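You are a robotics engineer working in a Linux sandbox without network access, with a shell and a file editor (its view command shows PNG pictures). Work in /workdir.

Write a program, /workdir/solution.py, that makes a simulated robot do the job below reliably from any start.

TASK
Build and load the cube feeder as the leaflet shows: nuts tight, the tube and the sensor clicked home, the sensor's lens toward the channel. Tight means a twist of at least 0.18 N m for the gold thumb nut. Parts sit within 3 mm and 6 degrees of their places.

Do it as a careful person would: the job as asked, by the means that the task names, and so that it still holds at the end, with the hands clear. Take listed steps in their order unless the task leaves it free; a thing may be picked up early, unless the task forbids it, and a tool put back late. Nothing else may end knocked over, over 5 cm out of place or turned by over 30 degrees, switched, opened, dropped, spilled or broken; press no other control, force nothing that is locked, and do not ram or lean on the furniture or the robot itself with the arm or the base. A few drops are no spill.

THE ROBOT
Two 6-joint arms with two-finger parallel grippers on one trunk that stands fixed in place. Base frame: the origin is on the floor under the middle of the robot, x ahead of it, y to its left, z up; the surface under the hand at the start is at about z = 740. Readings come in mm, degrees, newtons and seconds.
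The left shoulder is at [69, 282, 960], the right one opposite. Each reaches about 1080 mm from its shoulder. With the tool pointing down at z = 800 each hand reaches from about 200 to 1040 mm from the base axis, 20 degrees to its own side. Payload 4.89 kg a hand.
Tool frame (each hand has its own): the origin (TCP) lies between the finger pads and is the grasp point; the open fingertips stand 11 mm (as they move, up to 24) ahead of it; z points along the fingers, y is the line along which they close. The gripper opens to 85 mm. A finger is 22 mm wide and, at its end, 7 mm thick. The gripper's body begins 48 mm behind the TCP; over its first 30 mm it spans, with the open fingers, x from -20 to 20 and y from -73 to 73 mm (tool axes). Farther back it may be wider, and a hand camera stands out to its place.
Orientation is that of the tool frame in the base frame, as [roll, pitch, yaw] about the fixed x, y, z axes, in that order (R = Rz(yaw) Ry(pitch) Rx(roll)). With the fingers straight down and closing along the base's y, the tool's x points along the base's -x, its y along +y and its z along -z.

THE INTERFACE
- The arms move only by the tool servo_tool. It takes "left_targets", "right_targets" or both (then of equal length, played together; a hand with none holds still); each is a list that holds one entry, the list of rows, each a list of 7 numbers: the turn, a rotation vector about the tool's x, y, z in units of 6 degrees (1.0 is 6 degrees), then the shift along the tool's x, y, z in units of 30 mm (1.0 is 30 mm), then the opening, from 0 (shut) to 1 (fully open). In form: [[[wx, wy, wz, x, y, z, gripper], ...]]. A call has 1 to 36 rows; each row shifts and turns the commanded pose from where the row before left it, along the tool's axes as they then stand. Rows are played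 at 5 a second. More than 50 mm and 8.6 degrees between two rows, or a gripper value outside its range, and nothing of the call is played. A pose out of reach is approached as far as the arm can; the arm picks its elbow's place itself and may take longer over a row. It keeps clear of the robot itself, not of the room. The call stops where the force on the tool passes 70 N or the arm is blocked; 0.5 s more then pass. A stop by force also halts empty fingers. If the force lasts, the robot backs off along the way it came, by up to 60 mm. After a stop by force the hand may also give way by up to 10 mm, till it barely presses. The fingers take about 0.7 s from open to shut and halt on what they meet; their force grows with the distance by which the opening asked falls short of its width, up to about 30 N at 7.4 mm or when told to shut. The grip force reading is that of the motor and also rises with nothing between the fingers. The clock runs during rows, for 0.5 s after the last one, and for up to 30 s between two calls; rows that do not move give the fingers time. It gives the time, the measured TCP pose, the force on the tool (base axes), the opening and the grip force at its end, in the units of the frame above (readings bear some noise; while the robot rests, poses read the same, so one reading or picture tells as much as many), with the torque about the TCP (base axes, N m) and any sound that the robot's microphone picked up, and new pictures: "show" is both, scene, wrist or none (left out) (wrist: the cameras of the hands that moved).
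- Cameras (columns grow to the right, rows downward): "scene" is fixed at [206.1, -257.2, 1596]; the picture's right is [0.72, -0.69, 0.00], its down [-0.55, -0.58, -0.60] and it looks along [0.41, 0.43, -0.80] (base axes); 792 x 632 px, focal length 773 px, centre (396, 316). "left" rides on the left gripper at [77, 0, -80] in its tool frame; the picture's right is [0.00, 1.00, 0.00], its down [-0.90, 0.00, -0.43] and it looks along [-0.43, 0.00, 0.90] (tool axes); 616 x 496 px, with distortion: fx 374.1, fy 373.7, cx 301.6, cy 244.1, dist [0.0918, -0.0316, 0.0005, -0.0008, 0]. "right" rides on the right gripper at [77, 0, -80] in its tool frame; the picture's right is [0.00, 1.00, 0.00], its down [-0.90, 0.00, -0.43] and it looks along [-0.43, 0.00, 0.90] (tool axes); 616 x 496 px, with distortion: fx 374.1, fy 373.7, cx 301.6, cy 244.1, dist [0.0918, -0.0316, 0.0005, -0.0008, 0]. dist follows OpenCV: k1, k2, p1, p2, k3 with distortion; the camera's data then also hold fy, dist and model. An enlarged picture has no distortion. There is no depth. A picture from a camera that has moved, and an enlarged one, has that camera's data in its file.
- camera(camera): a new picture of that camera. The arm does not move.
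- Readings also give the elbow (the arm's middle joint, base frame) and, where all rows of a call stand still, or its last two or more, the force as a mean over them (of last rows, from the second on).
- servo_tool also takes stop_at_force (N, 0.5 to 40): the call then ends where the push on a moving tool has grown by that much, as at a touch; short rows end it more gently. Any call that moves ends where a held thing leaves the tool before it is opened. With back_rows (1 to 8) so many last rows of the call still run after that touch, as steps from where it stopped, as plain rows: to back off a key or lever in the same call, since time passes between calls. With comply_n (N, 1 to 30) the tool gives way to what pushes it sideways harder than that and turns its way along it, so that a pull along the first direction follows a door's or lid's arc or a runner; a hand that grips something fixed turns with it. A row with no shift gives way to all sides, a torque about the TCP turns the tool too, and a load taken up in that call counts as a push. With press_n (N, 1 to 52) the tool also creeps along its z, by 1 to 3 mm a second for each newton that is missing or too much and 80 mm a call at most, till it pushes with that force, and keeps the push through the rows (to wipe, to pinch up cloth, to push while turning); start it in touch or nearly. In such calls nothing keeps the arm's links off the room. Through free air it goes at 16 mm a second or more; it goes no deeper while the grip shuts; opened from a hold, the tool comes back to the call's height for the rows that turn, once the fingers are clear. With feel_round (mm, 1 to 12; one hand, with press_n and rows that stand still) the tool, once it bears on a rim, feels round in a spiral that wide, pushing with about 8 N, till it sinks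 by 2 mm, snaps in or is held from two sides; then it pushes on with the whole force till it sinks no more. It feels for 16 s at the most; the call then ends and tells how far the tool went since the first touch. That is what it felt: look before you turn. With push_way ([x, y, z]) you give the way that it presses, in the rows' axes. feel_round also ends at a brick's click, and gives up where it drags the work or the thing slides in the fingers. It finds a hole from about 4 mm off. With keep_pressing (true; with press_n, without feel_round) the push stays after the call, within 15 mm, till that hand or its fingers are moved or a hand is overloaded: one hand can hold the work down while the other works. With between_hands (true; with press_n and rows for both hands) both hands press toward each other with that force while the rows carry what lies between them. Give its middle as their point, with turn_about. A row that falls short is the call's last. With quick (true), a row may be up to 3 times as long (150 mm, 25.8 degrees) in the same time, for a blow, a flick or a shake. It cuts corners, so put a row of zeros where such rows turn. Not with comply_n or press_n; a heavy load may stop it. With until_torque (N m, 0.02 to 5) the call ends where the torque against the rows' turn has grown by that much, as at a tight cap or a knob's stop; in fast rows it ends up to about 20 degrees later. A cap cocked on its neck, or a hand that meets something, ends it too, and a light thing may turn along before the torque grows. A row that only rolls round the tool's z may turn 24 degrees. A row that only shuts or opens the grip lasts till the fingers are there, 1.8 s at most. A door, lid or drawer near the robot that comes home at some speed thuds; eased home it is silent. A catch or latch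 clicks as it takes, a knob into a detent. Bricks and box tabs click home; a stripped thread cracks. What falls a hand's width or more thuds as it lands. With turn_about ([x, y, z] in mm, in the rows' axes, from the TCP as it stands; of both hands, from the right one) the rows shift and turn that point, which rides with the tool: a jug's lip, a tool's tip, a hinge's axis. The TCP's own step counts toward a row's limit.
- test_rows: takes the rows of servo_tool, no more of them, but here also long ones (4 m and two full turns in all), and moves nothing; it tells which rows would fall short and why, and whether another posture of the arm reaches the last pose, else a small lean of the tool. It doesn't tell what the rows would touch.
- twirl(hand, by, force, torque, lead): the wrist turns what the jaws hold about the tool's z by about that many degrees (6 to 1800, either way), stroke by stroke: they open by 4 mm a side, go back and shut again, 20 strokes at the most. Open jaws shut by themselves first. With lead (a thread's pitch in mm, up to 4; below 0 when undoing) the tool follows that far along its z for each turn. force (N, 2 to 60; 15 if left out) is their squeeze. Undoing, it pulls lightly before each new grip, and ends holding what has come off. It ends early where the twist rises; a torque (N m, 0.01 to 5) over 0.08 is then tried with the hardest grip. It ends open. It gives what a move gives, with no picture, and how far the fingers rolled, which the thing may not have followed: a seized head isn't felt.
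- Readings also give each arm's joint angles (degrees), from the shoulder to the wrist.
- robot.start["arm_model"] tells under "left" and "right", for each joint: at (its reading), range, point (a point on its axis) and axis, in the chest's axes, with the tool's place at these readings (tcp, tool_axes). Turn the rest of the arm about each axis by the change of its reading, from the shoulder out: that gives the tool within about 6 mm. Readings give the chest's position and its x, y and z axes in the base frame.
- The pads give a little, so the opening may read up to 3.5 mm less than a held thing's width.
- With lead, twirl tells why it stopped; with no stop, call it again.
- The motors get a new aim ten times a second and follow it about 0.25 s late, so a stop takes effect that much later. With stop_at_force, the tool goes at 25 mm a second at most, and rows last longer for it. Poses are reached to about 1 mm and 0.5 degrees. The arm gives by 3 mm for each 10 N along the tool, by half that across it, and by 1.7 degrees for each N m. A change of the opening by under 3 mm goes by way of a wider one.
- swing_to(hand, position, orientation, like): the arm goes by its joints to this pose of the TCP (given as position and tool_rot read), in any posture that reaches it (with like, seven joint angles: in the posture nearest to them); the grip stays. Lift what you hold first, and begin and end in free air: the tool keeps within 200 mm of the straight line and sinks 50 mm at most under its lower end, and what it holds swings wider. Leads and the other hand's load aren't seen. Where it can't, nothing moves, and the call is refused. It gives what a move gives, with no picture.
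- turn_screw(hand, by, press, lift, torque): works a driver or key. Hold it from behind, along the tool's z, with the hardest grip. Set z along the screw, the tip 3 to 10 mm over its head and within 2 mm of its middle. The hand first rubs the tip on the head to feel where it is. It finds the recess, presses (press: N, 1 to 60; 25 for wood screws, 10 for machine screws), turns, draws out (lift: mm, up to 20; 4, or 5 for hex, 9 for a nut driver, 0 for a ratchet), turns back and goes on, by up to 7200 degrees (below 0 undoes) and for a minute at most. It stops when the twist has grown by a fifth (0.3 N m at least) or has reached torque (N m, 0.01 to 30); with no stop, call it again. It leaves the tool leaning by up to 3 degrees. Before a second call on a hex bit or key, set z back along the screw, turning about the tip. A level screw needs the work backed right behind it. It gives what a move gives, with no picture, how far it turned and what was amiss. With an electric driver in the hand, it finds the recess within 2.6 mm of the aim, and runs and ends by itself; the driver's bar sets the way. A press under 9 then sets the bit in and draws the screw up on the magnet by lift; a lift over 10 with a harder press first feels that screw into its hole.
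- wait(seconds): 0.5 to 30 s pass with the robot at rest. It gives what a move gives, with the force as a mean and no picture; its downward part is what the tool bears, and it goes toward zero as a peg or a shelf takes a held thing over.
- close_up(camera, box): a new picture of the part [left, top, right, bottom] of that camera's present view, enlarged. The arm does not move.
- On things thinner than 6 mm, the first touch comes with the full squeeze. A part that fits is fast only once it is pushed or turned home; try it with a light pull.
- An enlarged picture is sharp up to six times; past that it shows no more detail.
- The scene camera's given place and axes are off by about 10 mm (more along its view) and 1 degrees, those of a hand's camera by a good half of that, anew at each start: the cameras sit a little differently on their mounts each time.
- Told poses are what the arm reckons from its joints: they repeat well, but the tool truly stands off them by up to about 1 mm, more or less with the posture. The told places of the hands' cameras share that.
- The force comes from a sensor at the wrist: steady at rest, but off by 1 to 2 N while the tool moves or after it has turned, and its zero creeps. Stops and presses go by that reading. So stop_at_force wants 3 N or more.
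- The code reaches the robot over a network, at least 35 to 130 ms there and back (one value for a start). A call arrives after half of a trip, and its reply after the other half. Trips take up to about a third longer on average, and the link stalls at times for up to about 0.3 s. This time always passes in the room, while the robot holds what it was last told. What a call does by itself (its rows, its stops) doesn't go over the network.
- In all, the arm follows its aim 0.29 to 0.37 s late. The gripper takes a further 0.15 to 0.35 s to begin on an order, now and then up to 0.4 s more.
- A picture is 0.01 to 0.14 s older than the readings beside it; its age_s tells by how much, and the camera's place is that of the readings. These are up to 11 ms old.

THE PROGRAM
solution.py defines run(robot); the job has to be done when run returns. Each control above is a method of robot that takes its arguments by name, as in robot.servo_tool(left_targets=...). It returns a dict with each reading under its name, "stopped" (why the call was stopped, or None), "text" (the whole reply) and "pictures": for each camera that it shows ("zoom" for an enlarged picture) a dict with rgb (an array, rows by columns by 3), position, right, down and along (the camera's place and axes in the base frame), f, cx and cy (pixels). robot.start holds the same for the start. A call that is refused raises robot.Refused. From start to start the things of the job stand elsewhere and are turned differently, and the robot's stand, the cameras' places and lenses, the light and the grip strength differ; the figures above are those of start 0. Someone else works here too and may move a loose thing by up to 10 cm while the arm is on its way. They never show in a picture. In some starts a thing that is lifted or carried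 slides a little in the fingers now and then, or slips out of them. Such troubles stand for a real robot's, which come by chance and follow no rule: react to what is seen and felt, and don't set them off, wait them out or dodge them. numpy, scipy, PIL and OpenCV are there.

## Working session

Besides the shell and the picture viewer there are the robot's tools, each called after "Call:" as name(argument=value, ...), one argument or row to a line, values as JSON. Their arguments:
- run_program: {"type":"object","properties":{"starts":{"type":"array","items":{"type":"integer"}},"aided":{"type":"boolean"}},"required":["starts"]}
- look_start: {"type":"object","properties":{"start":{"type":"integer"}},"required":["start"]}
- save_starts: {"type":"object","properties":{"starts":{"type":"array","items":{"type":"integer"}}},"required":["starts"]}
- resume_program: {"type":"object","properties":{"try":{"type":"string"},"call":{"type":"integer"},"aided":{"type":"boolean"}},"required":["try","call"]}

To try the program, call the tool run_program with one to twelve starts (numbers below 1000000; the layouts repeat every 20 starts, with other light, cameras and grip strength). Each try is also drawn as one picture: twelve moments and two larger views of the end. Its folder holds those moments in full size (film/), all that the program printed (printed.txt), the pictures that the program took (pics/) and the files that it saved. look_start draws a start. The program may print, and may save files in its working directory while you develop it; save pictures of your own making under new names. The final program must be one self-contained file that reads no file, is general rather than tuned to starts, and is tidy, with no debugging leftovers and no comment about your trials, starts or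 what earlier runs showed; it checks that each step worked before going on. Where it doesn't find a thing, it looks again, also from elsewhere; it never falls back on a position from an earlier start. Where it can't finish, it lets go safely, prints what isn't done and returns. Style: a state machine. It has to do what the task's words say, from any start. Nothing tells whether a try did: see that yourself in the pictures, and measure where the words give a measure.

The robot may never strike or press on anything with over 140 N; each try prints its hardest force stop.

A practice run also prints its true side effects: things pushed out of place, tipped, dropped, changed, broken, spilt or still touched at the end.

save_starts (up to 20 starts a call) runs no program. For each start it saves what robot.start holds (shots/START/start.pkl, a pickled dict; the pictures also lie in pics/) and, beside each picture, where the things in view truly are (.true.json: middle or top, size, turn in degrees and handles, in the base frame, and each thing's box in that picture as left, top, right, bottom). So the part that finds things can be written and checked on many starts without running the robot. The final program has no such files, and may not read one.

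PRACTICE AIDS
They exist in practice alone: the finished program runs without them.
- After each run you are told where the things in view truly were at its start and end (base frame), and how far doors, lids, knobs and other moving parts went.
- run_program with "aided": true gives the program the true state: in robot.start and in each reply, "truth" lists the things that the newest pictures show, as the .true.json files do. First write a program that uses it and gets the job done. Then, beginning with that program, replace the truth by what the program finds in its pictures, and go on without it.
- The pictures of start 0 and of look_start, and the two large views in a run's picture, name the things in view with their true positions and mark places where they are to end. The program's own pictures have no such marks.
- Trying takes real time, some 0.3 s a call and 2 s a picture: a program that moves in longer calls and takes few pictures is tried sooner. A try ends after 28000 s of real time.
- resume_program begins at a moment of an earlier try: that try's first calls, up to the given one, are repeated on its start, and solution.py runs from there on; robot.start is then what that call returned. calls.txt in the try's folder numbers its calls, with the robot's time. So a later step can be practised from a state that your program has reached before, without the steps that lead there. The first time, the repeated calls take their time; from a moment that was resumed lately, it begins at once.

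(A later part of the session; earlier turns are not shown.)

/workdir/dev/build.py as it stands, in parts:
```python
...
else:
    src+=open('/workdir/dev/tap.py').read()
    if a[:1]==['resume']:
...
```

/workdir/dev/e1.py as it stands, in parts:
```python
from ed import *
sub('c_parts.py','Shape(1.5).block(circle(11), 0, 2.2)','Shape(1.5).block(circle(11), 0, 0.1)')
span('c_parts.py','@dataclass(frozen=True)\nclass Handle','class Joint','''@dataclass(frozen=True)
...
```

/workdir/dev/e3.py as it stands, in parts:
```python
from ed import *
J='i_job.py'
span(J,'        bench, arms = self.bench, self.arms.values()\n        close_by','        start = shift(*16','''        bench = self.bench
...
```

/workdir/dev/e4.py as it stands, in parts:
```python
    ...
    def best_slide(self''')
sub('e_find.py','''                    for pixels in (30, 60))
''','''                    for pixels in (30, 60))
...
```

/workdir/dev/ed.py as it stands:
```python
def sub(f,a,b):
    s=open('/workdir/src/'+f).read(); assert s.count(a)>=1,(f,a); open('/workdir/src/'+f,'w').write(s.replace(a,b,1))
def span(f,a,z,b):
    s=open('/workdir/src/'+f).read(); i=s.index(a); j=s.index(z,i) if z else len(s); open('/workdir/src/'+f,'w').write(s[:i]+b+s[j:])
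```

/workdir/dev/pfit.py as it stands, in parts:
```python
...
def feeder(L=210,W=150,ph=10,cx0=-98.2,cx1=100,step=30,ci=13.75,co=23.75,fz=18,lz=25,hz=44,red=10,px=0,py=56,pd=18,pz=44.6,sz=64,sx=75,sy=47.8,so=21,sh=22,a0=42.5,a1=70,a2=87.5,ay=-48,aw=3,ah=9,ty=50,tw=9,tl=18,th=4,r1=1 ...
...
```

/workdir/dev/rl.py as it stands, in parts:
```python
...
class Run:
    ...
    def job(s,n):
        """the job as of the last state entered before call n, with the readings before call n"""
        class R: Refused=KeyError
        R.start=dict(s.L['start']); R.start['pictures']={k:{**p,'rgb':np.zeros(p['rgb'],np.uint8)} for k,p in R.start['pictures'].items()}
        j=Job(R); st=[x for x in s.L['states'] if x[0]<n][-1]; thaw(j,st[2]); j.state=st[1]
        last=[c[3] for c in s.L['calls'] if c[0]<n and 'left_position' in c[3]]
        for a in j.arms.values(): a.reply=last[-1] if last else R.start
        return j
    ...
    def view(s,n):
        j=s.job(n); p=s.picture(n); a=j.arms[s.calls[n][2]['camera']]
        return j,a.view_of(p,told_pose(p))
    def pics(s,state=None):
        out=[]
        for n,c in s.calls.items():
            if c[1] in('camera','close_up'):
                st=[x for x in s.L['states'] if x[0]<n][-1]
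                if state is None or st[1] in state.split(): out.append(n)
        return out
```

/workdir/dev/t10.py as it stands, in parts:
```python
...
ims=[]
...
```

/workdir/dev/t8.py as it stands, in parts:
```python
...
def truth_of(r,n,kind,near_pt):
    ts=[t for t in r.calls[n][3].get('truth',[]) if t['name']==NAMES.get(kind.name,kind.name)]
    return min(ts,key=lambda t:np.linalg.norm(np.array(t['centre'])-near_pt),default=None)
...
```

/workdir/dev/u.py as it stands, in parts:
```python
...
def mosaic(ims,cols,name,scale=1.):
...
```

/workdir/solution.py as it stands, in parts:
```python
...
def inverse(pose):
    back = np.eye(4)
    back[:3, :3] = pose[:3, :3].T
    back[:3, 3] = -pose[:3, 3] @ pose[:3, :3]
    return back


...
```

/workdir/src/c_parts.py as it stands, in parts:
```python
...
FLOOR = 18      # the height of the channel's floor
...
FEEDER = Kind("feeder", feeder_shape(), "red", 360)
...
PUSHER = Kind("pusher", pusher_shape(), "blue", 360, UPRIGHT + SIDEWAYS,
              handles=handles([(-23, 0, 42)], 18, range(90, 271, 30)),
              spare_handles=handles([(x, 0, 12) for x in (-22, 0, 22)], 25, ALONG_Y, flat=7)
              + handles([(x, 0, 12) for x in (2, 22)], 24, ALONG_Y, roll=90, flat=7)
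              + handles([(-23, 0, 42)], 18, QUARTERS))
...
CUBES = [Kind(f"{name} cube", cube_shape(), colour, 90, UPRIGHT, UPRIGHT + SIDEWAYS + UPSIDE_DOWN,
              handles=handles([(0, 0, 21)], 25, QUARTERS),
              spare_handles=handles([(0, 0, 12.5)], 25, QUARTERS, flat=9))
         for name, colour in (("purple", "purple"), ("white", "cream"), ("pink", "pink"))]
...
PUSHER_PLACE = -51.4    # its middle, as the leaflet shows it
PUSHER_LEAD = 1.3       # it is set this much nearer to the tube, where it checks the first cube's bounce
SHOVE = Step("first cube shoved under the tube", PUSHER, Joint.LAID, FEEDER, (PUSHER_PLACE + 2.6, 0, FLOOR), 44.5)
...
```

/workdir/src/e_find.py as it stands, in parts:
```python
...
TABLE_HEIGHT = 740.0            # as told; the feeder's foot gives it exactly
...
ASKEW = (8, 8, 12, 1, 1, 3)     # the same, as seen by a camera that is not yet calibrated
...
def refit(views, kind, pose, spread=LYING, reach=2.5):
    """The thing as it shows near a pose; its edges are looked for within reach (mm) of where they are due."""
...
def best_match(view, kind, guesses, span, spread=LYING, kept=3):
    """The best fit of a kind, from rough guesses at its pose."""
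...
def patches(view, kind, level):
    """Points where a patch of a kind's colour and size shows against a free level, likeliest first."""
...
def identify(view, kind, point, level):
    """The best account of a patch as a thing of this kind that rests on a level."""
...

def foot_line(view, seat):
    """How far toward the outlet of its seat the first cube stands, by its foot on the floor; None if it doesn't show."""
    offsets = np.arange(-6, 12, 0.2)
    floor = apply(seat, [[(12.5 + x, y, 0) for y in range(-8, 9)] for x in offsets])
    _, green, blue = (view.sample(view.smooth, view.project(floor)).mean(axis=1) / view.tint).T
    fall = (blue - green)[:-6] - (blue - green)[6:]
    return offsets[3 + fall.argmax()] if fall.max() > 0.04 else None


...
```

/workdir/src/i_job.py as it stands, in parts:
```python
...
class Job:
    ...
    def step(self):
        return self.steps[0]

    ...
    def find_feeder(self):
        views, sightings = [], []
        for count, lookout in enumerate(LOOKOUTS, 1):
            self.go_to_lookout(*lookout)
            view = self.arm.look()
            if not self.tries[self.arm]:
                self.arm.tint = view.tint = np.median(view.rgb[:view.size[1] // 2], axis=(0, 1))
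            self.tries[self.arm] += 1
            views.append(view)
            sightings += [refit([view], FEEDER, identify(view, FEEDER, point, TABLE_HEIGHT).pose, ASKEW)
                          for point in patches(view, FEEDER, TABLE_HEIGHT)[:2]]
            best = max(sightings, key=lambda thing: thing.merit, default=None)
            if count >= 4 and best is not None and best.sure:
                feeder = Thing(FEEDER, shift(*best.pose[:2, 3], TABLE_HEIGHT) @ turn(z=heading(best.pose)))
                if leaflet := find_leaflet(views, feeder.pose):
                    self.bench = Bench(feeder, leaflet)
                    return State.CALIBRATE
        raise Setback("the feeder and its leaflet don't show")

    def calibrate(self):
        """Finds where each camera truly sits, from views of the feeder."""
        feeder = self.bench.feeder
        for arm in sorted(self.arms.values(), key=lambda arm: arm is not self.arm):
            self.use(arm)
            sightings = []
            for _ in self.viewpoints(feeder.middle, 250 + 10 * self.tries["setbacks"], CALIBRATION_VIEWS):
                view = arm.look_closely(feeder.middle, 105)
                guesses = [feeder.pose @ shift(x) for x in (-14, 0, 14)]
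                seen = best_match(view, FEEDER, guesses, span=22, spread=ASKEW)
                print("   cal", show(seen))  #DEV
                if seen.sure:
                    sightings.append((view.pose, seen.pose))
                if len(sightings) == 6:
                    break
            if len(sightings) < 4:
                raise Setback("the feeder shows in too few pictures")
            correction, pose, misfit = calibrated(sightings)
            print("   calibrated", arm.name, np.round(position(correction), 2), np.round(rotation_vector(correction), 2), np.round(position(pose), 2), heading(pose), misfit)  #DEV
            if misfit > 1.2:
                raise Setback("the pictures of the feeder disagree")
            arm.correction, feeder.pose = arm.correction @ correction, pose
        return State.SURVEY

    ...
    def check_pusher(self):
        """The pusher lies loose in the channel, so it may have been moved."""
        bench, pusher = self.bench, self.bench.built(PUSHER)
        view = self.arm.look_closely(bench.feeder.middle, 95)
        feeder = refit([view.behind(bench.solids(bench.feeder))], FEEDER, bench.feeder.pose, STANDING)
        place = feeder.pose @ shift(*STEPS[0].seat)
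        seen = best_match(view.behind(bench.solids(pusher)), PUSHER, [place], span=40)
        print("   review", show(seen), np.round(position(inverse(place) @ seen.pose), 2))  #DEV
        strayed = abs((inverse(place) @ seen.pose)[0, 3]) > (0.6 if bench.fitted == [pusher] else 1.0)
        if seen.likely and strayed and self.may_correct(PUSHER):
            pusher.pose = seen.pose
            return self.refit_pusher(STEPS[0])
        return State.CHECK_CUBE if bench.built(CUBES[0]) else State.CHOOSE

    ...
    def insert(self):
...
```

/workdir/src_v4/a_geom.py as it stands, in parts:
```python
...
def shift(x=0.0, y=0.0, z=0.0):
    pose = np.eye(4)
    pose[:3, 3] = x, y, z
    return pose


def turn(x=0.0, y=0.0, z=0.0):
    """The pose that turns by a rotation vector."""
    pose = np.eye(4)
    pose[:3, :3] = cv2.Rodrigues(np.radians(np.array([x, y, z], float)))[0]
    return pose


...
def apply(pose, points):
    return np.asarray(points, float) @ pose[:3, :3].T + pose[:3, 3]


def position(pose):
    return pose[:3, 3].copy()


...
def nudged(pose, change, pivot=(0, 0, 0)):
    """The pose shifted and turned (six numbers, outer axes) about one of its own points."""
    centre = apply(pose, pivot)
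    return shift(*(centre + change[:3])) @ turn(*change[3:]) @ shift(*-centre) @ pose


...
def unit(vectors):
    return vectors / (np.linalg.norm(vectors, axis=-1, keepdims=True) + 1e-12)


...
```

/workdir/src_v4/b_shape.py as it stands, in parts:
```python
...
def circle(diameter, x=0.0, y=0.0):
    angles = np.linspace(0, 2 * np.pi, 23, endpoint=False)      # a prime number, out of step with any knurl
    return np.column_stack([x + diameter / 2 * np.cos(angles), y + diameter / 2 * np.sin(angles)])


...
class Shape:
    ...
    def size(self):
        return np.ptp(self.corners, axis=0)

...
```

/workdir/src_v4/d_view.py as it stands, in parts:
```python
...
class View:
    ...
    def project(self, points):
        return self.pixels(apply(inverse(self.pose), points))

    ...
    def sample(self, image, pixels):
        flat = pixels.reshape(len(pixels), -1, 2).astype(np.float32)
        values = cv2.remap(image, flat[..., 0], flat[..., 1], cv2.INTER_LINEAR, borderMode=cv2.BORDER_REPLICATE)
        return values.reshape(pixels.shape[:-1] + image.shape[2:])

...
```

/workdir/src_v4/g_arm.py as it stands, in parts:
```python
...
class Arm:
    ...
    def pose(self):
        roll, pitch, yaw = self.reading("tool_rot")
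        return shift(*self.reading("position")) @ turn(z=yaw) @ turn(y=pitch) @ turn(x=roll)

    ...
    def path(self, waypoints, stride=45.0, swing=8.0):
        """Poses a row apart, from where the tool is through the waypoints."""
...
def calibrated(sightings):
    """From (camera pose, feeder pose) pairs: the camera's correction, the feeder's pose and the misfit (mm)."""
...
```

```bash
cd /workdir; for s in 35 20 37; do echo "--- $s"; grep -E "^   cal|^CALIB|^== (FIND|CALIB|SURVEY)|leaflet" runs/024_start$s/trace.txt | head -34 | cut -c1-150; done; cat dev/t26.py dev/t8.py
```

```text
--- 35
== FIND_FEEDER @0 pusher
leaflet merit 54.73152828216553
== CALIBRATE @10 pusher
   cal feeder [752.8 113.6 780.8] yaw -89.7 lean 0.4 e0.93 c0.79
   cal feeder [739.9 117.8 778.7] yaw -90.2 lean 0.3 e0.93 c0.85
   cal feeder [737.6 105.  779.3] yaw -90.0 lean 0.5 e0.91 c0.39
   cal feeder [737.8 112.6 780.8] yaw -89.9 lean 0.4 e0.94 c0.86
   cal feeder [748.3 118.3 779.8] yaw -90.0 lean 0.4 e0.89 c0.93
   cal feeder [743.1 118.1 780.8] yaw -89.9 lean 0.4 e0.92 c0.91
   calibrated right [-9.62 -2.1   8.57] [0.1  0.38 0.21] [745.97 109.88 740.41] -89.87204964111518 0.239818070200583
   cal feeder [741.2 114.8 755.2] yaw -89.9 lean 1.1 e0.68 c0.91
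   cal feeder [748.8 121.5 759.6] yaw -89.5 lean 2.0 e0.45 c0.49
   cal feeder [750.8 116.5 768. ] yaw -90.7 lean 0.8 e0.39 c0.43
   cal feeder [740.7 115.1 769.4] yaw -90.0 lean 2.1 e0.40 c0.41
   cal feeder [739.6 117.9 755.9] yaw -89.6 lean 1.0 e0.67 c0.84
   cal feeder [737.5 108.3 757.1] yaw -89.8 lean 1.6 e0.61 c0.92
   cal feeder [741.5 113.4 759.9] yaw -89.5 lean 1.2 e0.50 c0.89
   cal feeder [749.1 113.3 760.9] yaw -89.7 lean 0.9 e0.52 c0.47
   cal feeder [745.2 117.  760. ] yaw -89.8 lean 1.0 e0.54 c0.62
   cal feeder [738.8 105.6 769.3] yaw -89.6 lean 2.1 e0.45 c0.82
   cal feeder [743.8 115.6 767.9] yaw -90.2 lean 0.5 e0.37 c0.15
CALIBRATE: the feeder shows in too few pictures
== CALIBRATE @45 pusher
   cal feeder [740.8 114.9 756.3] yaw -89.9 lean 1.5 e0.68 c0.92
   cal feeder [748.1 120.7 758.2] yaw -89.6 lean 1.8 e0.54 c0.56
   cal feeder [751.1 115.  764.9] yaw -90.5 lean 0.5 e0.37 c0.37
   cal feeder [741.1 109.8 768.3] yaw -90.0 lean 1.4 e0.40 c0.78
   cal feeder [738.1 106.9 766.4] yaw -90.7 lean 0.6 e0.37 c0.79
   cal feeder [737.7 108.6 757.3] yaw -89.8 lean 1.5 e0.64 c0.91
   cal feeder [741.3 112.8 759.8] yaw -89.2 lean 1.3 e0.50 c0.88
   cal feeder [748.9 114.4 761.2] yaw -90.0 lean 1.0 e0.49 c0.41
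   cal feeder [738.9 108.5 770.4] yaw -89.8 lean 1.8 e0.42 c0.79
   cal feeder [737.8 106.1 769.3] yaw -89.4 lean 1.8 e0.46 c0.83
   cal feeder [743.1 109.3 767.9] yaw -89.6 lean 0.4 e0.41 c0.83
--- 20
== FIND_FEEDER @0 pusher
leaflet merit 57.97526979446411
== CALIBRATE @10 pusher
   cal feeder [697.9 153.8 783.5] yaw -89.7 lean 1.1 e0.49 c0.38
   cal feeder [694.7 167.  777.4] yaw -90.7 lean 1.3 e0.48 c0.92
   cal feeder [694.3 149.6 787. ] yaw -90.0 lean 0.3 e0.92 c0.32
   cal feeder [690.7 155.4 789.4] yaw -89.9 lean 0.4 e0.96 c0.77
   cal feeder [696.5 153.2 777.1] yaw -90.1 lean 1.2 e0.47 c0.02
   cal feeder [696.7 155.  779.6] yaw -89.9 lean 0.8 e0.50 c0.32
   cal feeder [695.4 165.6 776.4] yaw -89.6 lean 1.4 e0.48 c0.89
   cal feeder [697.  156.9 775.8] yaw -90.6 lean 0.2 e0.48 c0.11
CALIBRATE: the feeder shows in too few pictures
== CALIBRATE @26 pusher
   cal feeder [696.9 157.2 789.8] yaw -89.9 lean 0.3 e0.94 c0.66
   cal feeder [689.5 160.4 781.3] yaw -90.4 lean 0.9 e0.58 c0.67
   cal feeder [694.4 149.8 787.1] yaw -90.0 lean 0.3 e0.92 c0.34
   cal feeder [690.9 155.5 789.6] yaw -89.9 lean 0.4 e0.96 c0.67
   cal feeder [695.8 154.9 779. ] yaw -89.6 lean 1.0 e0.47 c0.08
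   cal feeder [695.7 155.2 779.4] yaw -89.7 lean 1.3 e0.53 c0.35
   cal feeder [696.8 170.  775.7] yaw -90.4 lean 1.1 e0.49 c0.92
   cal feeder [696.9 157.2 775.6] yaw -90.3 lean 0.1 e0.48 c0.15
   calibrated right [-2.06 -4.3  11.88] [-0.19  0.18  0.21] [695.83 158.   745.51] -89.9814723390027 1.7475856287144476
CALIBRATE: the pictures of the feeder disagree
== CALIBRATE @42 pusher
   cal feeder [696.7 157.4 789.7] yaw -89.9 lean 0.3 e0.93 c0.68
   cal feeder [686.3 160.  783.5] yaw -90.2 lean 0.4 e0.68 c0.81
   cal feeder [694.5 149.7 787. ] yaw -90.0 lean 0.3 e0.88 c0.36
   cal feeder [690.7 155.5 789.2] yaw -89.9 lean 0.4 e0.92 c0.72
   cal feeder [690.6 163.8 770.7] yaw -89.6 lean 0.6 e0.40 c0.44
   cal feeder [697.  155.4 778.2] yaw -89.9 lean 0.8 e0.50 c0.29
   cal feeder [696.9 170.6 775.7] yaw -90.6 lean 1.2 e0.51 c0.92
   cal feeder [698.1 156.5 774.8] yaw -90.3 lean 0.1 e0.47 c0.09
   calibrated right [-1.75 -3.56 12.55] [-0.16  0.13  0.53] [696.01 159.01 744.75] -90.27803304195112 5.845586186586106
CALIBRATE: the pictures of the feeder disagree
--- 37
== FIND_FEEDER @0 pusher
leaflet merit 63.07089185714722
== CALIBRATE @10 pusher
   cal feeder [642.8  58.3 779.3] yaw -89.8 lean 0.4 e0.87 c0.76
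   cal feeder [642.3  61.  779.5] yaw -89.8 lean 0.4 e0.90 c0.80
   cal feeder [638.1  58.5 774.8] yaw -90.0 lean 0.2 e0.92 c0.87
   cal feeder [646.5  53.2 775.6] yaw -89.9 lean 0.3 e0.92 c0.35
   cal feeder [642.4  54.7 777.2] yaw -89.9 lean 0.3 e0.95 c0.76
   cal feeder [639.4  62.5 777. ] yaw -89.9 lean 0.3 e0.92 c0.90
   calibrated right [1.05 2.03 7.86] [0.24 0.2  0.03] [645.23  60.19 740.1 ] -89.79697544032732 0.1274989706550748
   cal feeder [656.1  66.  759.3] yaw -89.8 lean 0.6 e0.92 c0.78
   cal feeder [656.   54.6 759.5] yaw -89.8 lean 0.7 e0.91 c0.80
   cal feeder [652.4  44.4 770.8] yaw -89.2 lean 0.5 e0.90 c0.97
   cal feeder [661.7  66.4 771.8] yaw -89.3 lean 0.4 e0.91 c0.92
   cal feeder [640.5  77.3 770.6] yaw -89.2 lean 0.5 e0.89 c0.56
   cal feeder [646.2  70.4 764.6] yaw -89.9 lean 1.5 e0.65 c0.69
   calibrated left [ -3.04  -8.44 -14.46] [-0.06 -0.61 -0.13] [645.09  60.14 740.16] -89.70151926479444 1.397574990465453
CALIBRATE: the pictures of the feeder disagree
== CALIBRATE @35 pusher
   cal feeder [655.9  66.1 759.3] yaw -89.8 lean 0.6 e0.92 c0.78
   cal feeder [656.4  54.9 759.3] yaw -89.8 lean 0.7 e0.92 c0.83
   cal feeder [652.5  44.1 770.9] yaw -89.2 lean 0.5 e0.90 c0.96
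   cal feeder [661.8  66.4 772. ] yaw -89.3 lean 0.4 e0.93 c0.89
   cal feeder [640.4  77.2 770.5] yaw -89.2 lean 0.4 e0.90 c0.62
   cal feeder [646.4  72.5 759.2] yaw -89.7 lean 0.6 e0.89 c0.68
   calibrated left [ -3.03  -8.67 -14.51] [-0.07 -0.64 -0.09] [645.1   60.19 740.03] -89.75012737159395 0.18436352977978707
   cal feeder [645.3  60.  772. ] yaw -89.8 lean 0.1 e0.90 c0.75
   cal feeder [645.1  60.2 772.1] yaw -89.9 lean 0.2 e0.93 c0.80
   cal feeder [645.4  60.3 771.9] yaw -89.8 lean 0.2 e0.94 c0.89
   cal feeder [644.7  60.  772.2] yaw -89.7 lean 0.1 e0.95 c0.36
   cal feeder [645.2  60.1 772.1] yaw -89.8 lean 0.1 e0.91 c0.70
   cal feeder [644.8  59.9 772.4] yaw -89.7 lean 0.2 e0.95 c0.86
   calibrated right [-0.19 -0.15 -0.06] [-0.04  0.   -0.01] [645.17  59.99 740.23] -89.78051777264702 0.19655007636917612
== SURVEY @60 pusher
from t8 import *
import sys
ims=[]
for a in sys.argv[1:]:
    name,n=a.split(':'); r=Run(name); n=max(p for p in r.pics() if p<=int(n)); j,v=r.view(n)
    im=np.clip(v.rgb,0,255).astype(np.uint8).copy(); cv2.putText(im,f'{name} {n} {j.state}',(3,20),0,.7,(255,255,0),2); ims.append(im)
    k=j.step.kind; print(a,n,[(np.round(apply(inverse(j.bench.feeder.pose),t['centre'])),t['tilt']) for t in r.calls[n][3].get('truth',[]) if t['name']==NAMES.get(k.name,k.name)])
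mosaic(ims,min(3,len(ims)),'a',0.75)
from rl import *
import sys
NAMES={'pusher':'blue pusher','sensor':'green sensor','bridge':'orange bridge','nut':'gold thumb nut','tube':'magazine tube','weight':'steel weight'}
def truth_of(r,n,kind,near_pt):
    ts=[t for t in r.calls[n][3].get('truth',[]) if t['name']==NAMES.get(kind.name,kind.name)]
    return min(ts,key=lambda t:np.linalg.norm(np.array(t['centre'])-near_pt),default=None)
if __name__=='__main__':
  for d in sorted(glob.glob('/workdir/runs/01[2567]_*')):
    r=Run(os.path.basename(d)); first=None
    for n in r.pics('CARRY ALIGN INSERT CENTRE SET_DOWN'):
        if r.calls[n][1]!='close_up': continue
        j=r.job(n)
        if j.held is None: continue
        k=j.part.kind; t=truth_of(r,n,k,position(j.arm.pose))
        if t is None: continue
        own=apply(inverse(j.arm.pose),t['centre']); nominal=inverse(j.plan_now.grip)
        dv=own-apply(nominal,k.shape.middle); dt=t['tilt']-lean(j.arm.pose@nominal)
        if np.linalg.norm(dv)>2.6 or abs(dt)>1.6: print(r.name,n,j.state,k.name,np.round(dv,1),'dtilt %.1f'%dt,'true tilt',t['tilt'])
        elif t['tilt']>1.5 and j.state=='CENTRE': print('   ',r.name,n,'tilted by me',t['tilt'])
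```

```bash
cd /workdir; cat > /tmp/e2.py <<'EOF'
import sys; sys.path.insert(0,'/workdir/dev')
from ed import *
sub('e_find.py','def foot_line(view, seat):','''def sight_feeder(view, pose):
    """The feeder as it shows near a pose to a camera that is not yet calibrated."""
    sight = unit(apply(pose, FEEDER.shape.middle) - position(view.pose))
    guesses = [shift(*depth * sight) @ pose @ turn(z=twist) for depth in range(-42, 43, 6) for twist in (-3, 0, 3)]
    return refit([view], FEEDER, best_match(view, FEEDER, guesses, span=40, spread=ASKEW, kept=5).pose, ASKEW)


def foot_line(view, seat):''')
sub('i_job.py','''[refit([view], FEEDER, identify(view, FEEDER, point, TABLE_HEIGHT).pose, ASKEW)
''','''[sight_feeder(view, identify(view, FEEDER, point, TABLE_HEIGHT).pose)
''')
EOF
python /tmp/e2.py; python dev/build.py; cat dev/core.py; ls runs | tr '\n' ' '; grep -h "calibrated" runs/0{19,23,24}_*/trace.txt | awk '{print $2,$3,$4,$5,$6,$7,$8,$9,$10}' | head -70 | column -c 200
cat > dev/t30.py <<'EOF'
from rl import *
import sys,time
part=int(sys.argv[1]); rng=np.random.default_rng(part); amp=float(sys.argv[2])
for d in sorted(glob.glob('/workdir/runs/024_*'))[part::2]:
    r=Run(os.path.basename(d)); o=[]; t0=time.time(); ns=r.pics('CALIBRATE')[:14]
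    for n in ns:
        j,v=r.view(n); v.pose=v.pose@nudged(np.eye(4),amp*rng.normal(size=6)*[5,5,9,.5,.5,.5])
        s=sight_feeder(v,j.bench.feeder.pose); o.append('%.2f'%s.edges)
    print(r.name,*o,'%.1fs'%((time.time()-t0)/len(ns)),end=' | ')
    for n in r.pics('FIND_FEEDER'):
        j,v=r.view(n); v.tint=np.median(v.rgb[:v.size[1]//2],axis=(0,1)); v.pose=v.pose@nudged(np.eye(4),amp*rng.normal(size=6)*[5,5,9,.5,.5,.5])
        print([ '%.2f/%.2f'%(s.edges,s.colour) for s in (sight_feeder(v,identify(v,FEEDER,p,740).pose) for p in patches(v,FEEDER,740)[:2])],end='')
    print(flush=True)
EOF
cd dev; (python t30.py 0 1 >/tmp/o0 & python t30.py 1 1 >/tmp/o1; wait); cat /tmp/o0 /tmp/o1
```

```text
2130 lines
from u import *
import os
for f in sorted(glob.glob('/workdir/src/*.py')):
    exec(compile(open(f).read(),f,'exec'))
def mkview(p,mount=np.eye(4),tint=None):
    told=shift(*p['position']); told[:3,:3]=Rotation.from_matrix(np.column_stack([p['right'],p['down'],p['along']])).as_matrix()
    rgb=np.asarray(p['rgb'],np.float32)
    if tint is None: tint=np.median(rgb[:300].reshape(-1,3),0)
    v=View(rgb,np.array([p['f'],p.get('fy') or p['f']]),np.array([p['cx'],p['cy']])-.5,None if p.get('dist') is None else np.array(p['dist'],float),told@mount,tint.astype(np.float32))
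    v.told=told
    if 'tool' in p:
        t,R=p['tool']; T=shift(*t); T[:3,:3]=R; v.tool=T
        v=v.behind([(finger_shape(round(p['width'])),T)])
    return v
def draw(view,items,up=1,text=''):
    im=cv2.resize(np.clip(view.rgb,0,255).astype(np.uint8),None,fx=up,fy=up,interpolation=cv2.INTER_CUBIC)
    for shape,pose in items:
        rows,px,n=view.edge_points(shape,inverse(view.pose)@pose)
        if not len(px): continue
        off,con=view.find_edges(px,n,2)
        for p,o,c in zip(px,off,con):
            q=((p+.5)*up-.5)
            cv2.circle(im,(int(q[0]*16),int(q[1]*16)),22,(0,255,0) if abs(o)<1.5 and c>EDGE_CONTRAST else (255,0,255),-1,cv2.LINE_AA,4)
    if text: cv2.putText(im,text,(3,20),0,.7,(255,255,0),2)
    return im
002_start0 003_start0 004_start0 005_start0 006_start0 007_start1 007_start10 007_start2 007_start3 007_start4 007_start5 007_start6 007_start7 007_start8 007_start9 008_start0 008_start11 008_start12 008_start13 008_start14 008_start15 008_start16 008_start17 008_start18 008_start19 009_start0 009_start2 009_start7 010_start0 011_start0 011_start1 011_start2 011_start3 012_start10 012_start11 012_start4 012_start5 012_start6 012_start7 012_start8 012_start9 013_start6 014_start6 015_start11 015_start12 015_start6 016_start11 016_start12 016_start6 017_start11 017_start12 017_start6 018_start13 018_start14 018_start15 018_start16 019_start10 019_start11 019_start4 019_start5 019_start6 019_start7 019_start8 019_start9 020_start6 021_start8 022_start8 023_start12 023_start13 023_start14 023_start15 023_start16 023_start17 024_start20 024_start21 024_start22 024_start23 024_start32 024_start33 024_start34 024_start35 024_start36 024_start37 024_start38 024_start39 024_start20 0.95 0.95 0.92 0.96 0.91 0.97 0.89 0.91 0.94 0.94 0.91 0.96 0.92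 0.97 0.9s | ['0.92/0.73'][][][]
024_start22 0.92 0.93 0.94 0.93 0.91 0.89 0.88 0.92 0.88 0.90 0.96 0.92 0.96 0.7s | ['0.83/0.78']['0.90/0.88'][][]
024_start32 0.90 0.92 0.91 0.93 0.94 0.91 0.95 0.88 0.90 0.88 0.91 0.94 0.91 0.7s | ['0.89/0.86'][]['0.94/0.77'][]
024_start34 0.89 0.91 0.88 0.95 0.94 0.88 0.88 0.90 0.93 0.92 0.95 0.90 0.9s | ['0.88/0.84'][][][]
024_start36 0.92 0.88 0.94 0.94 0.91 0.92 0.90 0.93 0.91 0.92 0.93 0.93 0.9s | ['0.91/0.62'][][][]
024_start38 0.90 0.94 0.93 0.95 0.93 0.96 0.91 0.95 0.94 0.93 0.95 0.89 0.7s | ['0.92/0.68'][][][]
024_start21 0.94 0.93 0.93 0.96 0.96 0.95 0.90 0.94 0.92 0.94 0.93 0.89 0.9s | ['0.90/0.66'][][][]
024_start23 0.92 0.93 0.95 0.95 0.93 0.95 0.90 0.90 0.91 0.91 0.94 0.96 0.92 0.7s | ['0.90/0.72'][][][]
024_start33 0.93 0.92 0.95 0.94 0.96 0.90 0.89 0.91 0.90 0.92 0.96 0.91 0.8s | ['0.91/0.72'][][][]
024_start35 0.93 0.93 0.91 0.94 0.89 0.92 0.90 0.90 0.90 0.89 0.93 0.87 0.89 0.82 0.8s | ['0.77/0.71'][][][]
024_start37 0.87 0.90 0.92 0.92 0.95 0.92 0.92 0.91 0.90 0.91 0.89 0.89 0.92 0.92 0.9s | ['0.88/0.67'][][][]
024_start39 0.91 0.90 0.94 0.96 0.94 0.96 0.51 0.90 0.93 0.92 0.92 0.93 0.93 0.7s | ['0.92/0.71'][][][]bash: column: command not found
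```

```bash
cd /workdir; cat > /tmp/e3.py <<'EOF'
import sys; sys.path.insert(0,'/workdir/dev')
from ed import *
span('i_job.py','                guesses = [feeder.pose @ shift(x) for x in (-14, 0, 14)]\n','                print("   cal"','                seen = sight_feeder(view, feeder.pose)\n')
sub('i_job.py','''                if seen.sure:
                    sightings.append''','''                if seen.edges > max(0.76 - 0.05 * self.tries["setbacks"], 0.55):
                    sightings.append''')
EOF
python /tmp/e3.py; for s in 22 23 33 37; do echo "--- $s"; grep -E "^   review|^   foot|^done|^[A-Z]" runs/024_start$s/trace.txt | awk '/review/{printf "%s ", $(NF-2) $(NF-1) $NF; next} /foot/{printf "foot %.1f ", $2; next} {printf "\n%s | ", substr($0,1,40)}'; echo; done;  grep -h "calibrated" runs/0{19,23,24}_*/trace.txt | python -c "
import sys,re,numpy as np
a=np.array([[float(x) for x in re.findall(r'-?\d+\.?\d*(?:e-?\d+)?',l)] for l in sys.stdin]); a=a[(a[:,-1]<.6)&(np.abs(a[:,:3]).max(1)>.5)]; print(len(a),a[:,:6].std(0),np.abs(a[:,:6]).max(0),np.percentile(a[:,-1],[50,90,100]))"
```

```text
--- 22

done: pusher in the channel | -0.070.] 
done: pusher in the channel | 0.590.] 
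done: sensor clicked into its socket | 0.620.] 
done: bridge on the studs | 0.710.] 
CARRY: the fingers are empty | 
VERIFY: the nut is not at its seat | 
GRASP: the fingers are empty | 
done: first nut tight | 0.590.] 
done: second nut tight | 0.70.] 
done: tube clicked into the bridge | 0.720.] foot 2.0 
done: purple cube in the tube | 0.690.] foot 2.0 foot 0.0 foot 0.0 foot 1.0 
done: white cube in the tube | 0.690.] foot 2.4 foot 0.0 foot 0.0 foot 0.0 
done: pink cube in the tube | 0.680.] foot 1.4 
CARRY: the fingers are empty | 
done: weight on the cubes | 0.670.] foot 1.4 
--- 23

done: pusher in the channel | -0.280.] 
done: sensor clicked into its socket | -0.240.] 
GRASP: the bridge is no longer where it  | 
done: bridge on the studs | -0.240.] 
done: first nut tight | -0.260.] 
done: second nut tight | -0.310.] 
done: tube clicked into the bridge | -0.430.] foot -2.6 
done: purple cube in the tube | -0.360.] foot -2.6 
done: white cube in the tube | -0.20.] foot -3.6 
done: first cube shoved under the tube | 0.560.] 
done: pusher in the channel | -0.230.] foot -0.6 
done: pink cube in the tube | -0.190.] foot -0.4 
done: weight on the cubes | -0.340.] foot -0.6 
--- 33

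done: pusher in the channel | 0.260.] 
done: pusher in the channel | 0.220.] 
done: sensor clicked into its socket | 0.240.] 
done: bridge on the studs | 0.290.] 
done: first nut tight | 0.290.] 
done: second nut tight | 0.250.] 
done: tube clicked into the bridge | 0.210.] foot 2.6 
done: purple cube in the tube | 0.230.] foot 2.6 foot 2.2 foot 0.6 
done: white cube in the tube | 0.270.] foot 1.6 
done: pink cube in the tube | 0.330.] foot 1.4 
done: weight on the cubes | 0.190.] foot 1.6 
--- 37

CALIBRATE: the pictures of the feeder di | 
GRASP: the pusher is no longer where it  | 
done: pusher in the channel | 0.540.] 
done: sensor clicked into its socket | 0.510.] 
done: bridge on the studs | 0.560.] 
done: first nut tight | 0.670.] 
done: second nut tight | 0.580.] 
done: tube clicked into the bridge | 0.570.] foot -2.8 
done: purple cube in the tube | 0.560.] foot -2.8 
done: first cube shoved under the tube | -0.380.] 
done: pusher in the channel | 0.210.] foot -1.2 
done: white cube in the tube | 0.180.] foot -1.6 
done: pink cube in the tube | 0.240.] foot -1.4 
done: weight on the cubes | 0.330.] foot -1.4 
50 [4.23850681 4.23990668 7.31161938 0.24959367 0.39667296 0.31569105] [ 9.62 13.37 16.67  0.62  0.91  1.01] [0.19481997 0.22934978 0.34788445]
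```

```bash
cd /workdir/dev; cat > t31.py <<'EOF'
from t8 import *
import re
for d in sorted(sum((glob.glob('/workdir/runs/%s_*'%a) for a in sys.argv[1:]),[])):
    r=Run(os.path.basename(d)); tr=open(d+'/trace.txt').read().split('\n')
    rev=[float(re.findall(r'\[\s*(-?[\d.]+)',l)[1]) for l in tr if l.startswith('   review')]
    ns=[n for n in r.pics('CHECK_PUSHER')]
    if not ns: continue
    F=r.job(ns[0]).bench.feeder.pose; Y=round((F[1,3]-10)/50)*50+10
    o=[]
    for n,x in zip(ns,rev):
        t=truth_of(r,n,PUSHER,position(F)); o.append('%.1f/%s'%(x+1.3,'%.1f'%(51.4-(t['centre'][1]-Y)) if t else '-'))
    o=[k for k,_ in itertools.groupby(o)]
    feet=[l.split()[1] for l in tr if l.startswith('   foot')]
    print(r.name[4:],*o[:2],'..',*o[-3:],'| foot',*[k for k,_ in itertools.groupby('%.1f'%float(f) if f!='None' else f for f in feet)])
EOF
python t31.py 019 024
```

```text
start20 1.4/1.4 1.2/1.4 .. 1.1/1.4 1.6/1.4 1.4/1.4 | foot 1.4 1.6 2.6 -0.4
start21 1.8/1.4 1.6/1.4 .. 1.7/1.4 1.5/1.4 1.7/1.4 | foot -1.2 -0.6
start22 2.7/2.4 1.7/1.4 .. 1.8/1.4 1.7/1.4 1.8/1.4 | foot 2.0 None 1.0 2.4 None 1.4
start23 0.9/1.4 1.0/1.4 .. 3.0/3.4 1.6/1.4 1.7/1.4 | foot -2.6 -3.6 -0.6 -0.4 -0.6
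start32 0.9/0.4 0.8/0.4 .. 1.0/0.4 0.9/0.4 1.0/0.4 | foot 1.4 1.2 1.4
start33 0.7/0.4 0.8/0.4 .. 1.0/0.4 1.1/0.4 0.8/0.4 | foot 2.6 2.2 0.6 1.6 1.4 1.6
start34 1.3/1.4 1.4/1.4 .. 1.3/1.4 1.4/1.4 1.2/1.4 | foot -0.2 0.0 0.2
start36 0.9/0.4 0.8/0.4 .. 0.7/0.4 0.9/0.4 1.1/0.4 | foot -1.0 0.4 0.2 0.4
start37 1.6/1.4 1.8/1.4 .. 1.6/1.4 1.5/1.4 1.6/1.4 | foot -2.8 -1.2 -1.6 -1.4
start38 1.8/1.4 1.9/1.4 .. 1.4/1.4 1.6/1.4 1.5/1.4 | foot 1.2 1.0 1.4
start39 1.6/1.4 1.4/1.4 .. 1.4/1.4 1.5/1.4 1.4/1.4 | foot -2.4 -2.2 -1.6 -1.4
```

```bash
cd /workdir/dev; grep -E "^   foot|^== (CHECK_CUBE|NUDGE)" ../runs/024_start22/trace.txt | tr '\n' ';' | cut -c1-900; cat > t32.py <<'EOF'
from t8 import *
r=Run('024_start22'); ims=[]
ns=[n for n in r.pics('CHECK_CUBE') if r.calls[n][1]=='close_up']
for n in ns[:6]:
    j,v=r.view(n); place=j.bench.feeder.pose@shift(z=FLOOR)
    offsets = np.arange(-6, 12, 0.2)
    floor = apply(place, [[(12.5 + x, y, 0) for y in range(-8, 9)] for x in offsets])
    _, green, blue = (v.sample(v.smooth, v.project(floor)).mean(axis=1) / v.tint).T
    fall = (blue - green)[:-6] - (blue - green)[6:]
    print(n,offsets[3+fall.argmax()],fall.max(),np.round((blue-green)[::6],2),np.round(green[::6],2))
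    im=np.clip(v.rgb,0,255).astype(np.uint8).copy()
    for p in v.project(floor[[0,30,-1]].reshape(-1,3)): cv2.circle(im,tuple(np.rint(p).astype(int)),1,(0,255,0))
    ims.append(im)
mosaic(ims,3,'a',0.7)
EOF
python t32.py
```

```text
   foot 2.000000000000007;== CHECK_CUBE @316 white cube;   foot 2.000000000000007;== NUDGE_CUBE @319 white cube;== CHECK_CUBE @325 white cube;   foot None;   foot None;   foot 1.0000000000000062;== CHECK_CUBE @362 pink cube;   foot 2.4000000000000075;== NUDGE_CUBE @365 pink cube;== CHECK_CUBE @371 pink cube;   foot None;   foot None;   foot None;== CHECK_CUBE @405 weight;   foot 1.4000000000000066;== CHECK_CUBE @490 ;   foot 1.4000000000000066;
319 2.000000000000007 0.050262332 [-0.18  0.08  0.09  0.09  0.08  0.08  0.08  0.03  0.03  0.03  0.03  0.02  0.02  0.02  0.02] [0.25 0.04 0.05 0.05 0.05 0.06 0.05 0.03 0.02 0.02 0.02 0.02 0.02 0.02 0.03]
328 0.2000000000000055 0.03192655 [0.1  0.09 0.09 0.08 0.08 0.06 0.03 0.03 0.03 0.03 0.03 0.03 0.03 0.03 0.03] [0.04 0.04 0.04 0.04 0.03 0.03 0.02 0.02 0.02 0.02 0.02 0.03 0.03 0.04 0.05]
331 0.4000000000000057 0.03785029 [-0.16 -0.16 -0.05  0.07  0.06  0.06  0.02  0.02  0.02  0.02  0.02  0.02  0.01  0.01  0.01] [0.21 0.21 0.14 0.03 0.03 0.03 0.01 0.01 0.01 0.01 0.02 0.03 0.03 0.03 0.04]
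334 0.800000000000006 0.04047481 [0.1  0.09 0.09 0.09 0.08 0.08 0.04 0.03 0.03 0.03 0.03 0.03 0.03 0.02 0.02] [0.04 0.04 0.04 0.03 0.03 0.03 0.02 0.02 0.02 0.02 0.02 0.03 0.03 0.03 0.04]
365 2.6000000000000085 0.04435371 [-0.19  0.05  0.08  0.08  0.08  0.08  0.08  0.06  0.03  0.03  0.03  0.03  0.02  0.02  0.02] [0.25 0.05 0.05 0.06 0.06 0.07 0.07 0.05 0.03 0.02 0.02 0.02 0.02 0.02 0.03]
374 0.4000000000000057 0.033831142 [0.08 0.08 0.08 0.08 0.08 0.06 0.03 0.03 0.03 0.03 0.03 0.02 0.02 0.02 0.02] [0.03 0.03 0.03 0.03 0.03 0.03 0.02 0.02 0.02 0.02 0.02 0.02 0.02 0.02 0.03]
```

View /workdir/pics/a.png

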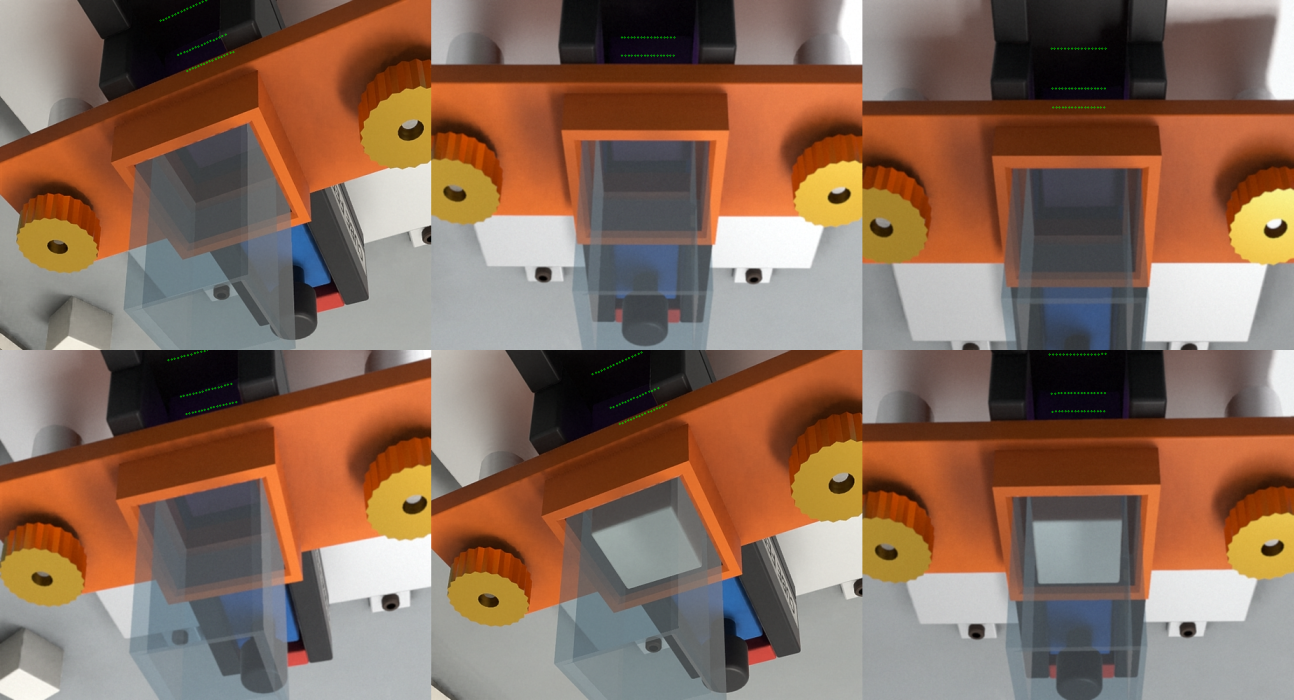

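```bash
cd /workdir/dev; cat > t32.py <<'EOF'
from t8 import *
for d in sorted(glob.glob('/workdir/runs/02[34]_*')):
  r=Run(os.path.basename(d)); o=[]
  for n in r.pics('CHECK_CUBE VERIFY'):
    if r.calls[n][1]!='close_up': continue
    j=r.job(n)
    if j.state=='VERIFY' and j.step.kind is not CUBES[0]: continue
    j,v=r.view(n); place=j.bench.feeder.pose@shift(z=FLOOR)
    offsets = np.arange(-6, 12, 0.2)
    floor = apply(place, [[(12.5 + x, y, 0) for y in np.arange(-9, 9.1,.5)] for x in offsets])
    _, green, blue = (v.sample(v.smooth, v.project(floor)).mean(axis=1) / v.tint).T
    s=blue-green; fall = s[:-8] - s[8:]; k=fall.argmax(); rest=fall[k+14:]
    o.append('%.1f:%.3f/%.3f'%(offsets[4+k],fall.max(),rest.max() if len(rest) else 0))
  print(r.name,*o[:7])
EOF
python t32.py
```

```text
023_start12
023_start13
023_start14 -1.0:0.114/0.003 -0.8:0.110/0.004 -1.0:0.149/0.005 -1.2:0.118/0.005 -1.0:0.152/0.007
023_start15
023_start16
023_start17 -2.8:0.003/0.002 8.0:0.002/-0.001 2.0:0.004/0.003 -0.6:0.125/0.006 -0.6:0.131/0.008 -0.4:0.133/0.006 -1.2:0.130/0.006
024_start20 -2.0:0.128/0.005 1.8:0.133/0.004 1.4:0.117/0.005 1.4:0.129/0.004 2.8:0.102/0.004 -1.2:0.110/0.004
024_start21 -1.6:0.108/0.006 -1.0:0.106/0.006 -0.2:0.134/0.003 -0.8:0.130/0.004 -1.0:0.106/0.004
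024_start22 1.8:0.053/0.005 2.0:0.051/0.004 0.2:0.038/0.004 0.4:0.042/0.005 0.8:0.044/0.003 2.6:0.047/0.004 0.4:0.041/0.002
024_start23 -2.6:0.152/0.009 -2.6:0.161/0.009 -3.4:0.157/0.005 -0.4:0.148/0.007 0.0:0.139/0.005 -1.2:0.162/0.007
024_start32 1.6:0.103/0.007 1.4:0.115/0.007 1.0:0.089/0.005 1.6:0.107/0.006 1.0:0.086/0.003
024_start33 2.2:0.095/0.004 3.0:0.096/0.003 2.0:0.100/0.003 0.8:0.097/0.005 1.8:0.098/0.005 1.2:0.103/0.003 1.6:0.100/0.006
024_start34 -0.2:0.098/0.006 0.0:0.108/0.007 -0.2:0.110/0.006 -0.2:0.111/0.004 0.0:0.127/0.004
024_start35
024_start36 -0.8:0.129/0.006 -0.8:0.132/0.007 0.2:0.119/0.006 0.4:0.106/0.004 1.6:0.087/0.003
024_start37 -3.4:0.107/0.007 -2.2:0.115/0.007 -0.8:0.101/0.009 -1.8:0.127/0.006 -1.0:0.137/0.005 -1.4:0.124/0.007
024_start38 1.8:0.100/0.005 1.2:0.098/0.004 0.8:0.102/0.004 1.8:0.123/0.005 2.0:0.120/0.004
024_start39 -3.0:0.148/0.008 -2.2:0.158/0.008 -1.0:0.138/0.006 -2.2:0.174/0.006 -1.0:0.147/0.006
```

```bash
cd /workdir; cat > /tmp/e4.py <<'EOF'
import sys; sys.path.insert(0,'/workdir/dev')
from ed import *
sub('e_find.py','if fall.max() > 0.04 else None','if fall.max() > 0.017 else None')
sub('c_parts.py','PUSHER_LEAD = 1.3 ','PUSHER_LEAD = 1.7 ')
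sub('i_job.py','''        strayed = abs((inverse(place) @ seen.pose)[0, 3]) > (0.6 if bench.fitted == [pusher] else 1.0)
''','''        along = (inverse(feeder.pose) @ seen.pose)[0, 3] - PUSHER_PLACE
        strayed = abs(along - PUSHER_LEAD) > 0.55 if bench.fitted == [pusher] else abs(along) > 2.6
''')
EOF
python /tmp/e4.py; python dev/build.py; sed -i 's/^SEED, DROPS, FAR, NUTS = .*/SEED, DROPS, FAR, NUTS = 3, 1, 110, True/' dev/x_slip.py; cat dev/x_slip.py >> solution.py; cat dev/ev.sh dev/tr.sh dev/steps.sh
```

```text
2130 lines
#!/bin/bash
# ev.sh RUN [from] [to]: events only
awk -v a=${2:-0} -v b=${3:-99999} '/^  #[0-9]+/{n=substr($1,2)+0} n>=a&&n<=b&&!/^  #|^==|^   (cal|base|held|centre|height|review|click)|^leaflet|track.* e(0\.[789]|1)|verify.* e(0\.[789]|1)/{sub(/^ +/,""); print n,$0}' /workdir/runs/$1/trace.txt | sed -E 's/([0-9]\.[0-9]{2})[0-9]+/\1/g; s/([0-9]{2})\.[0-9]*/\1/g; s/ +/ /g; s/ yaw / y/; s/ lean / L/; s/opening/o/; s/width/w/; s/no fit grip.*/no grip/' | cut -c1-110 | uniq
#!/bin/bash
# tr.sh RUN FROMCALL TOCALL
awk -v a=$2 -v b=$3 '/^  #[0-9]+/{n=substr($1,2)+0} /^== /{n=substr($3,2)+0} n>=a&&n<=b' /workdir/runs/$1/trace.txt | sed -E "s/\{'by[^}]*\}//; s/the twist at the wrist rose to the torque asked for/TQ/; s/stopped in row ([0-9]+) \([a-z]+ hand\): the (.{22}).*/stop \1 \2/; s/\{'stop[^}]*\}//; s/fingers rolled/roll/; s/ servo//; s/, / /g; s/^ +//" | cut -c1-170
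#!/bin/bash
for r in "$@"; do echo -n "$r: "; /workdir/dev/ev.sh $r | grep -E "^[0-9]+ (done|FAILED)" | awk '{printf "%s%s@%s ", ($2=="FAILED"?"!":""),$3,$1}'; echo; done
```

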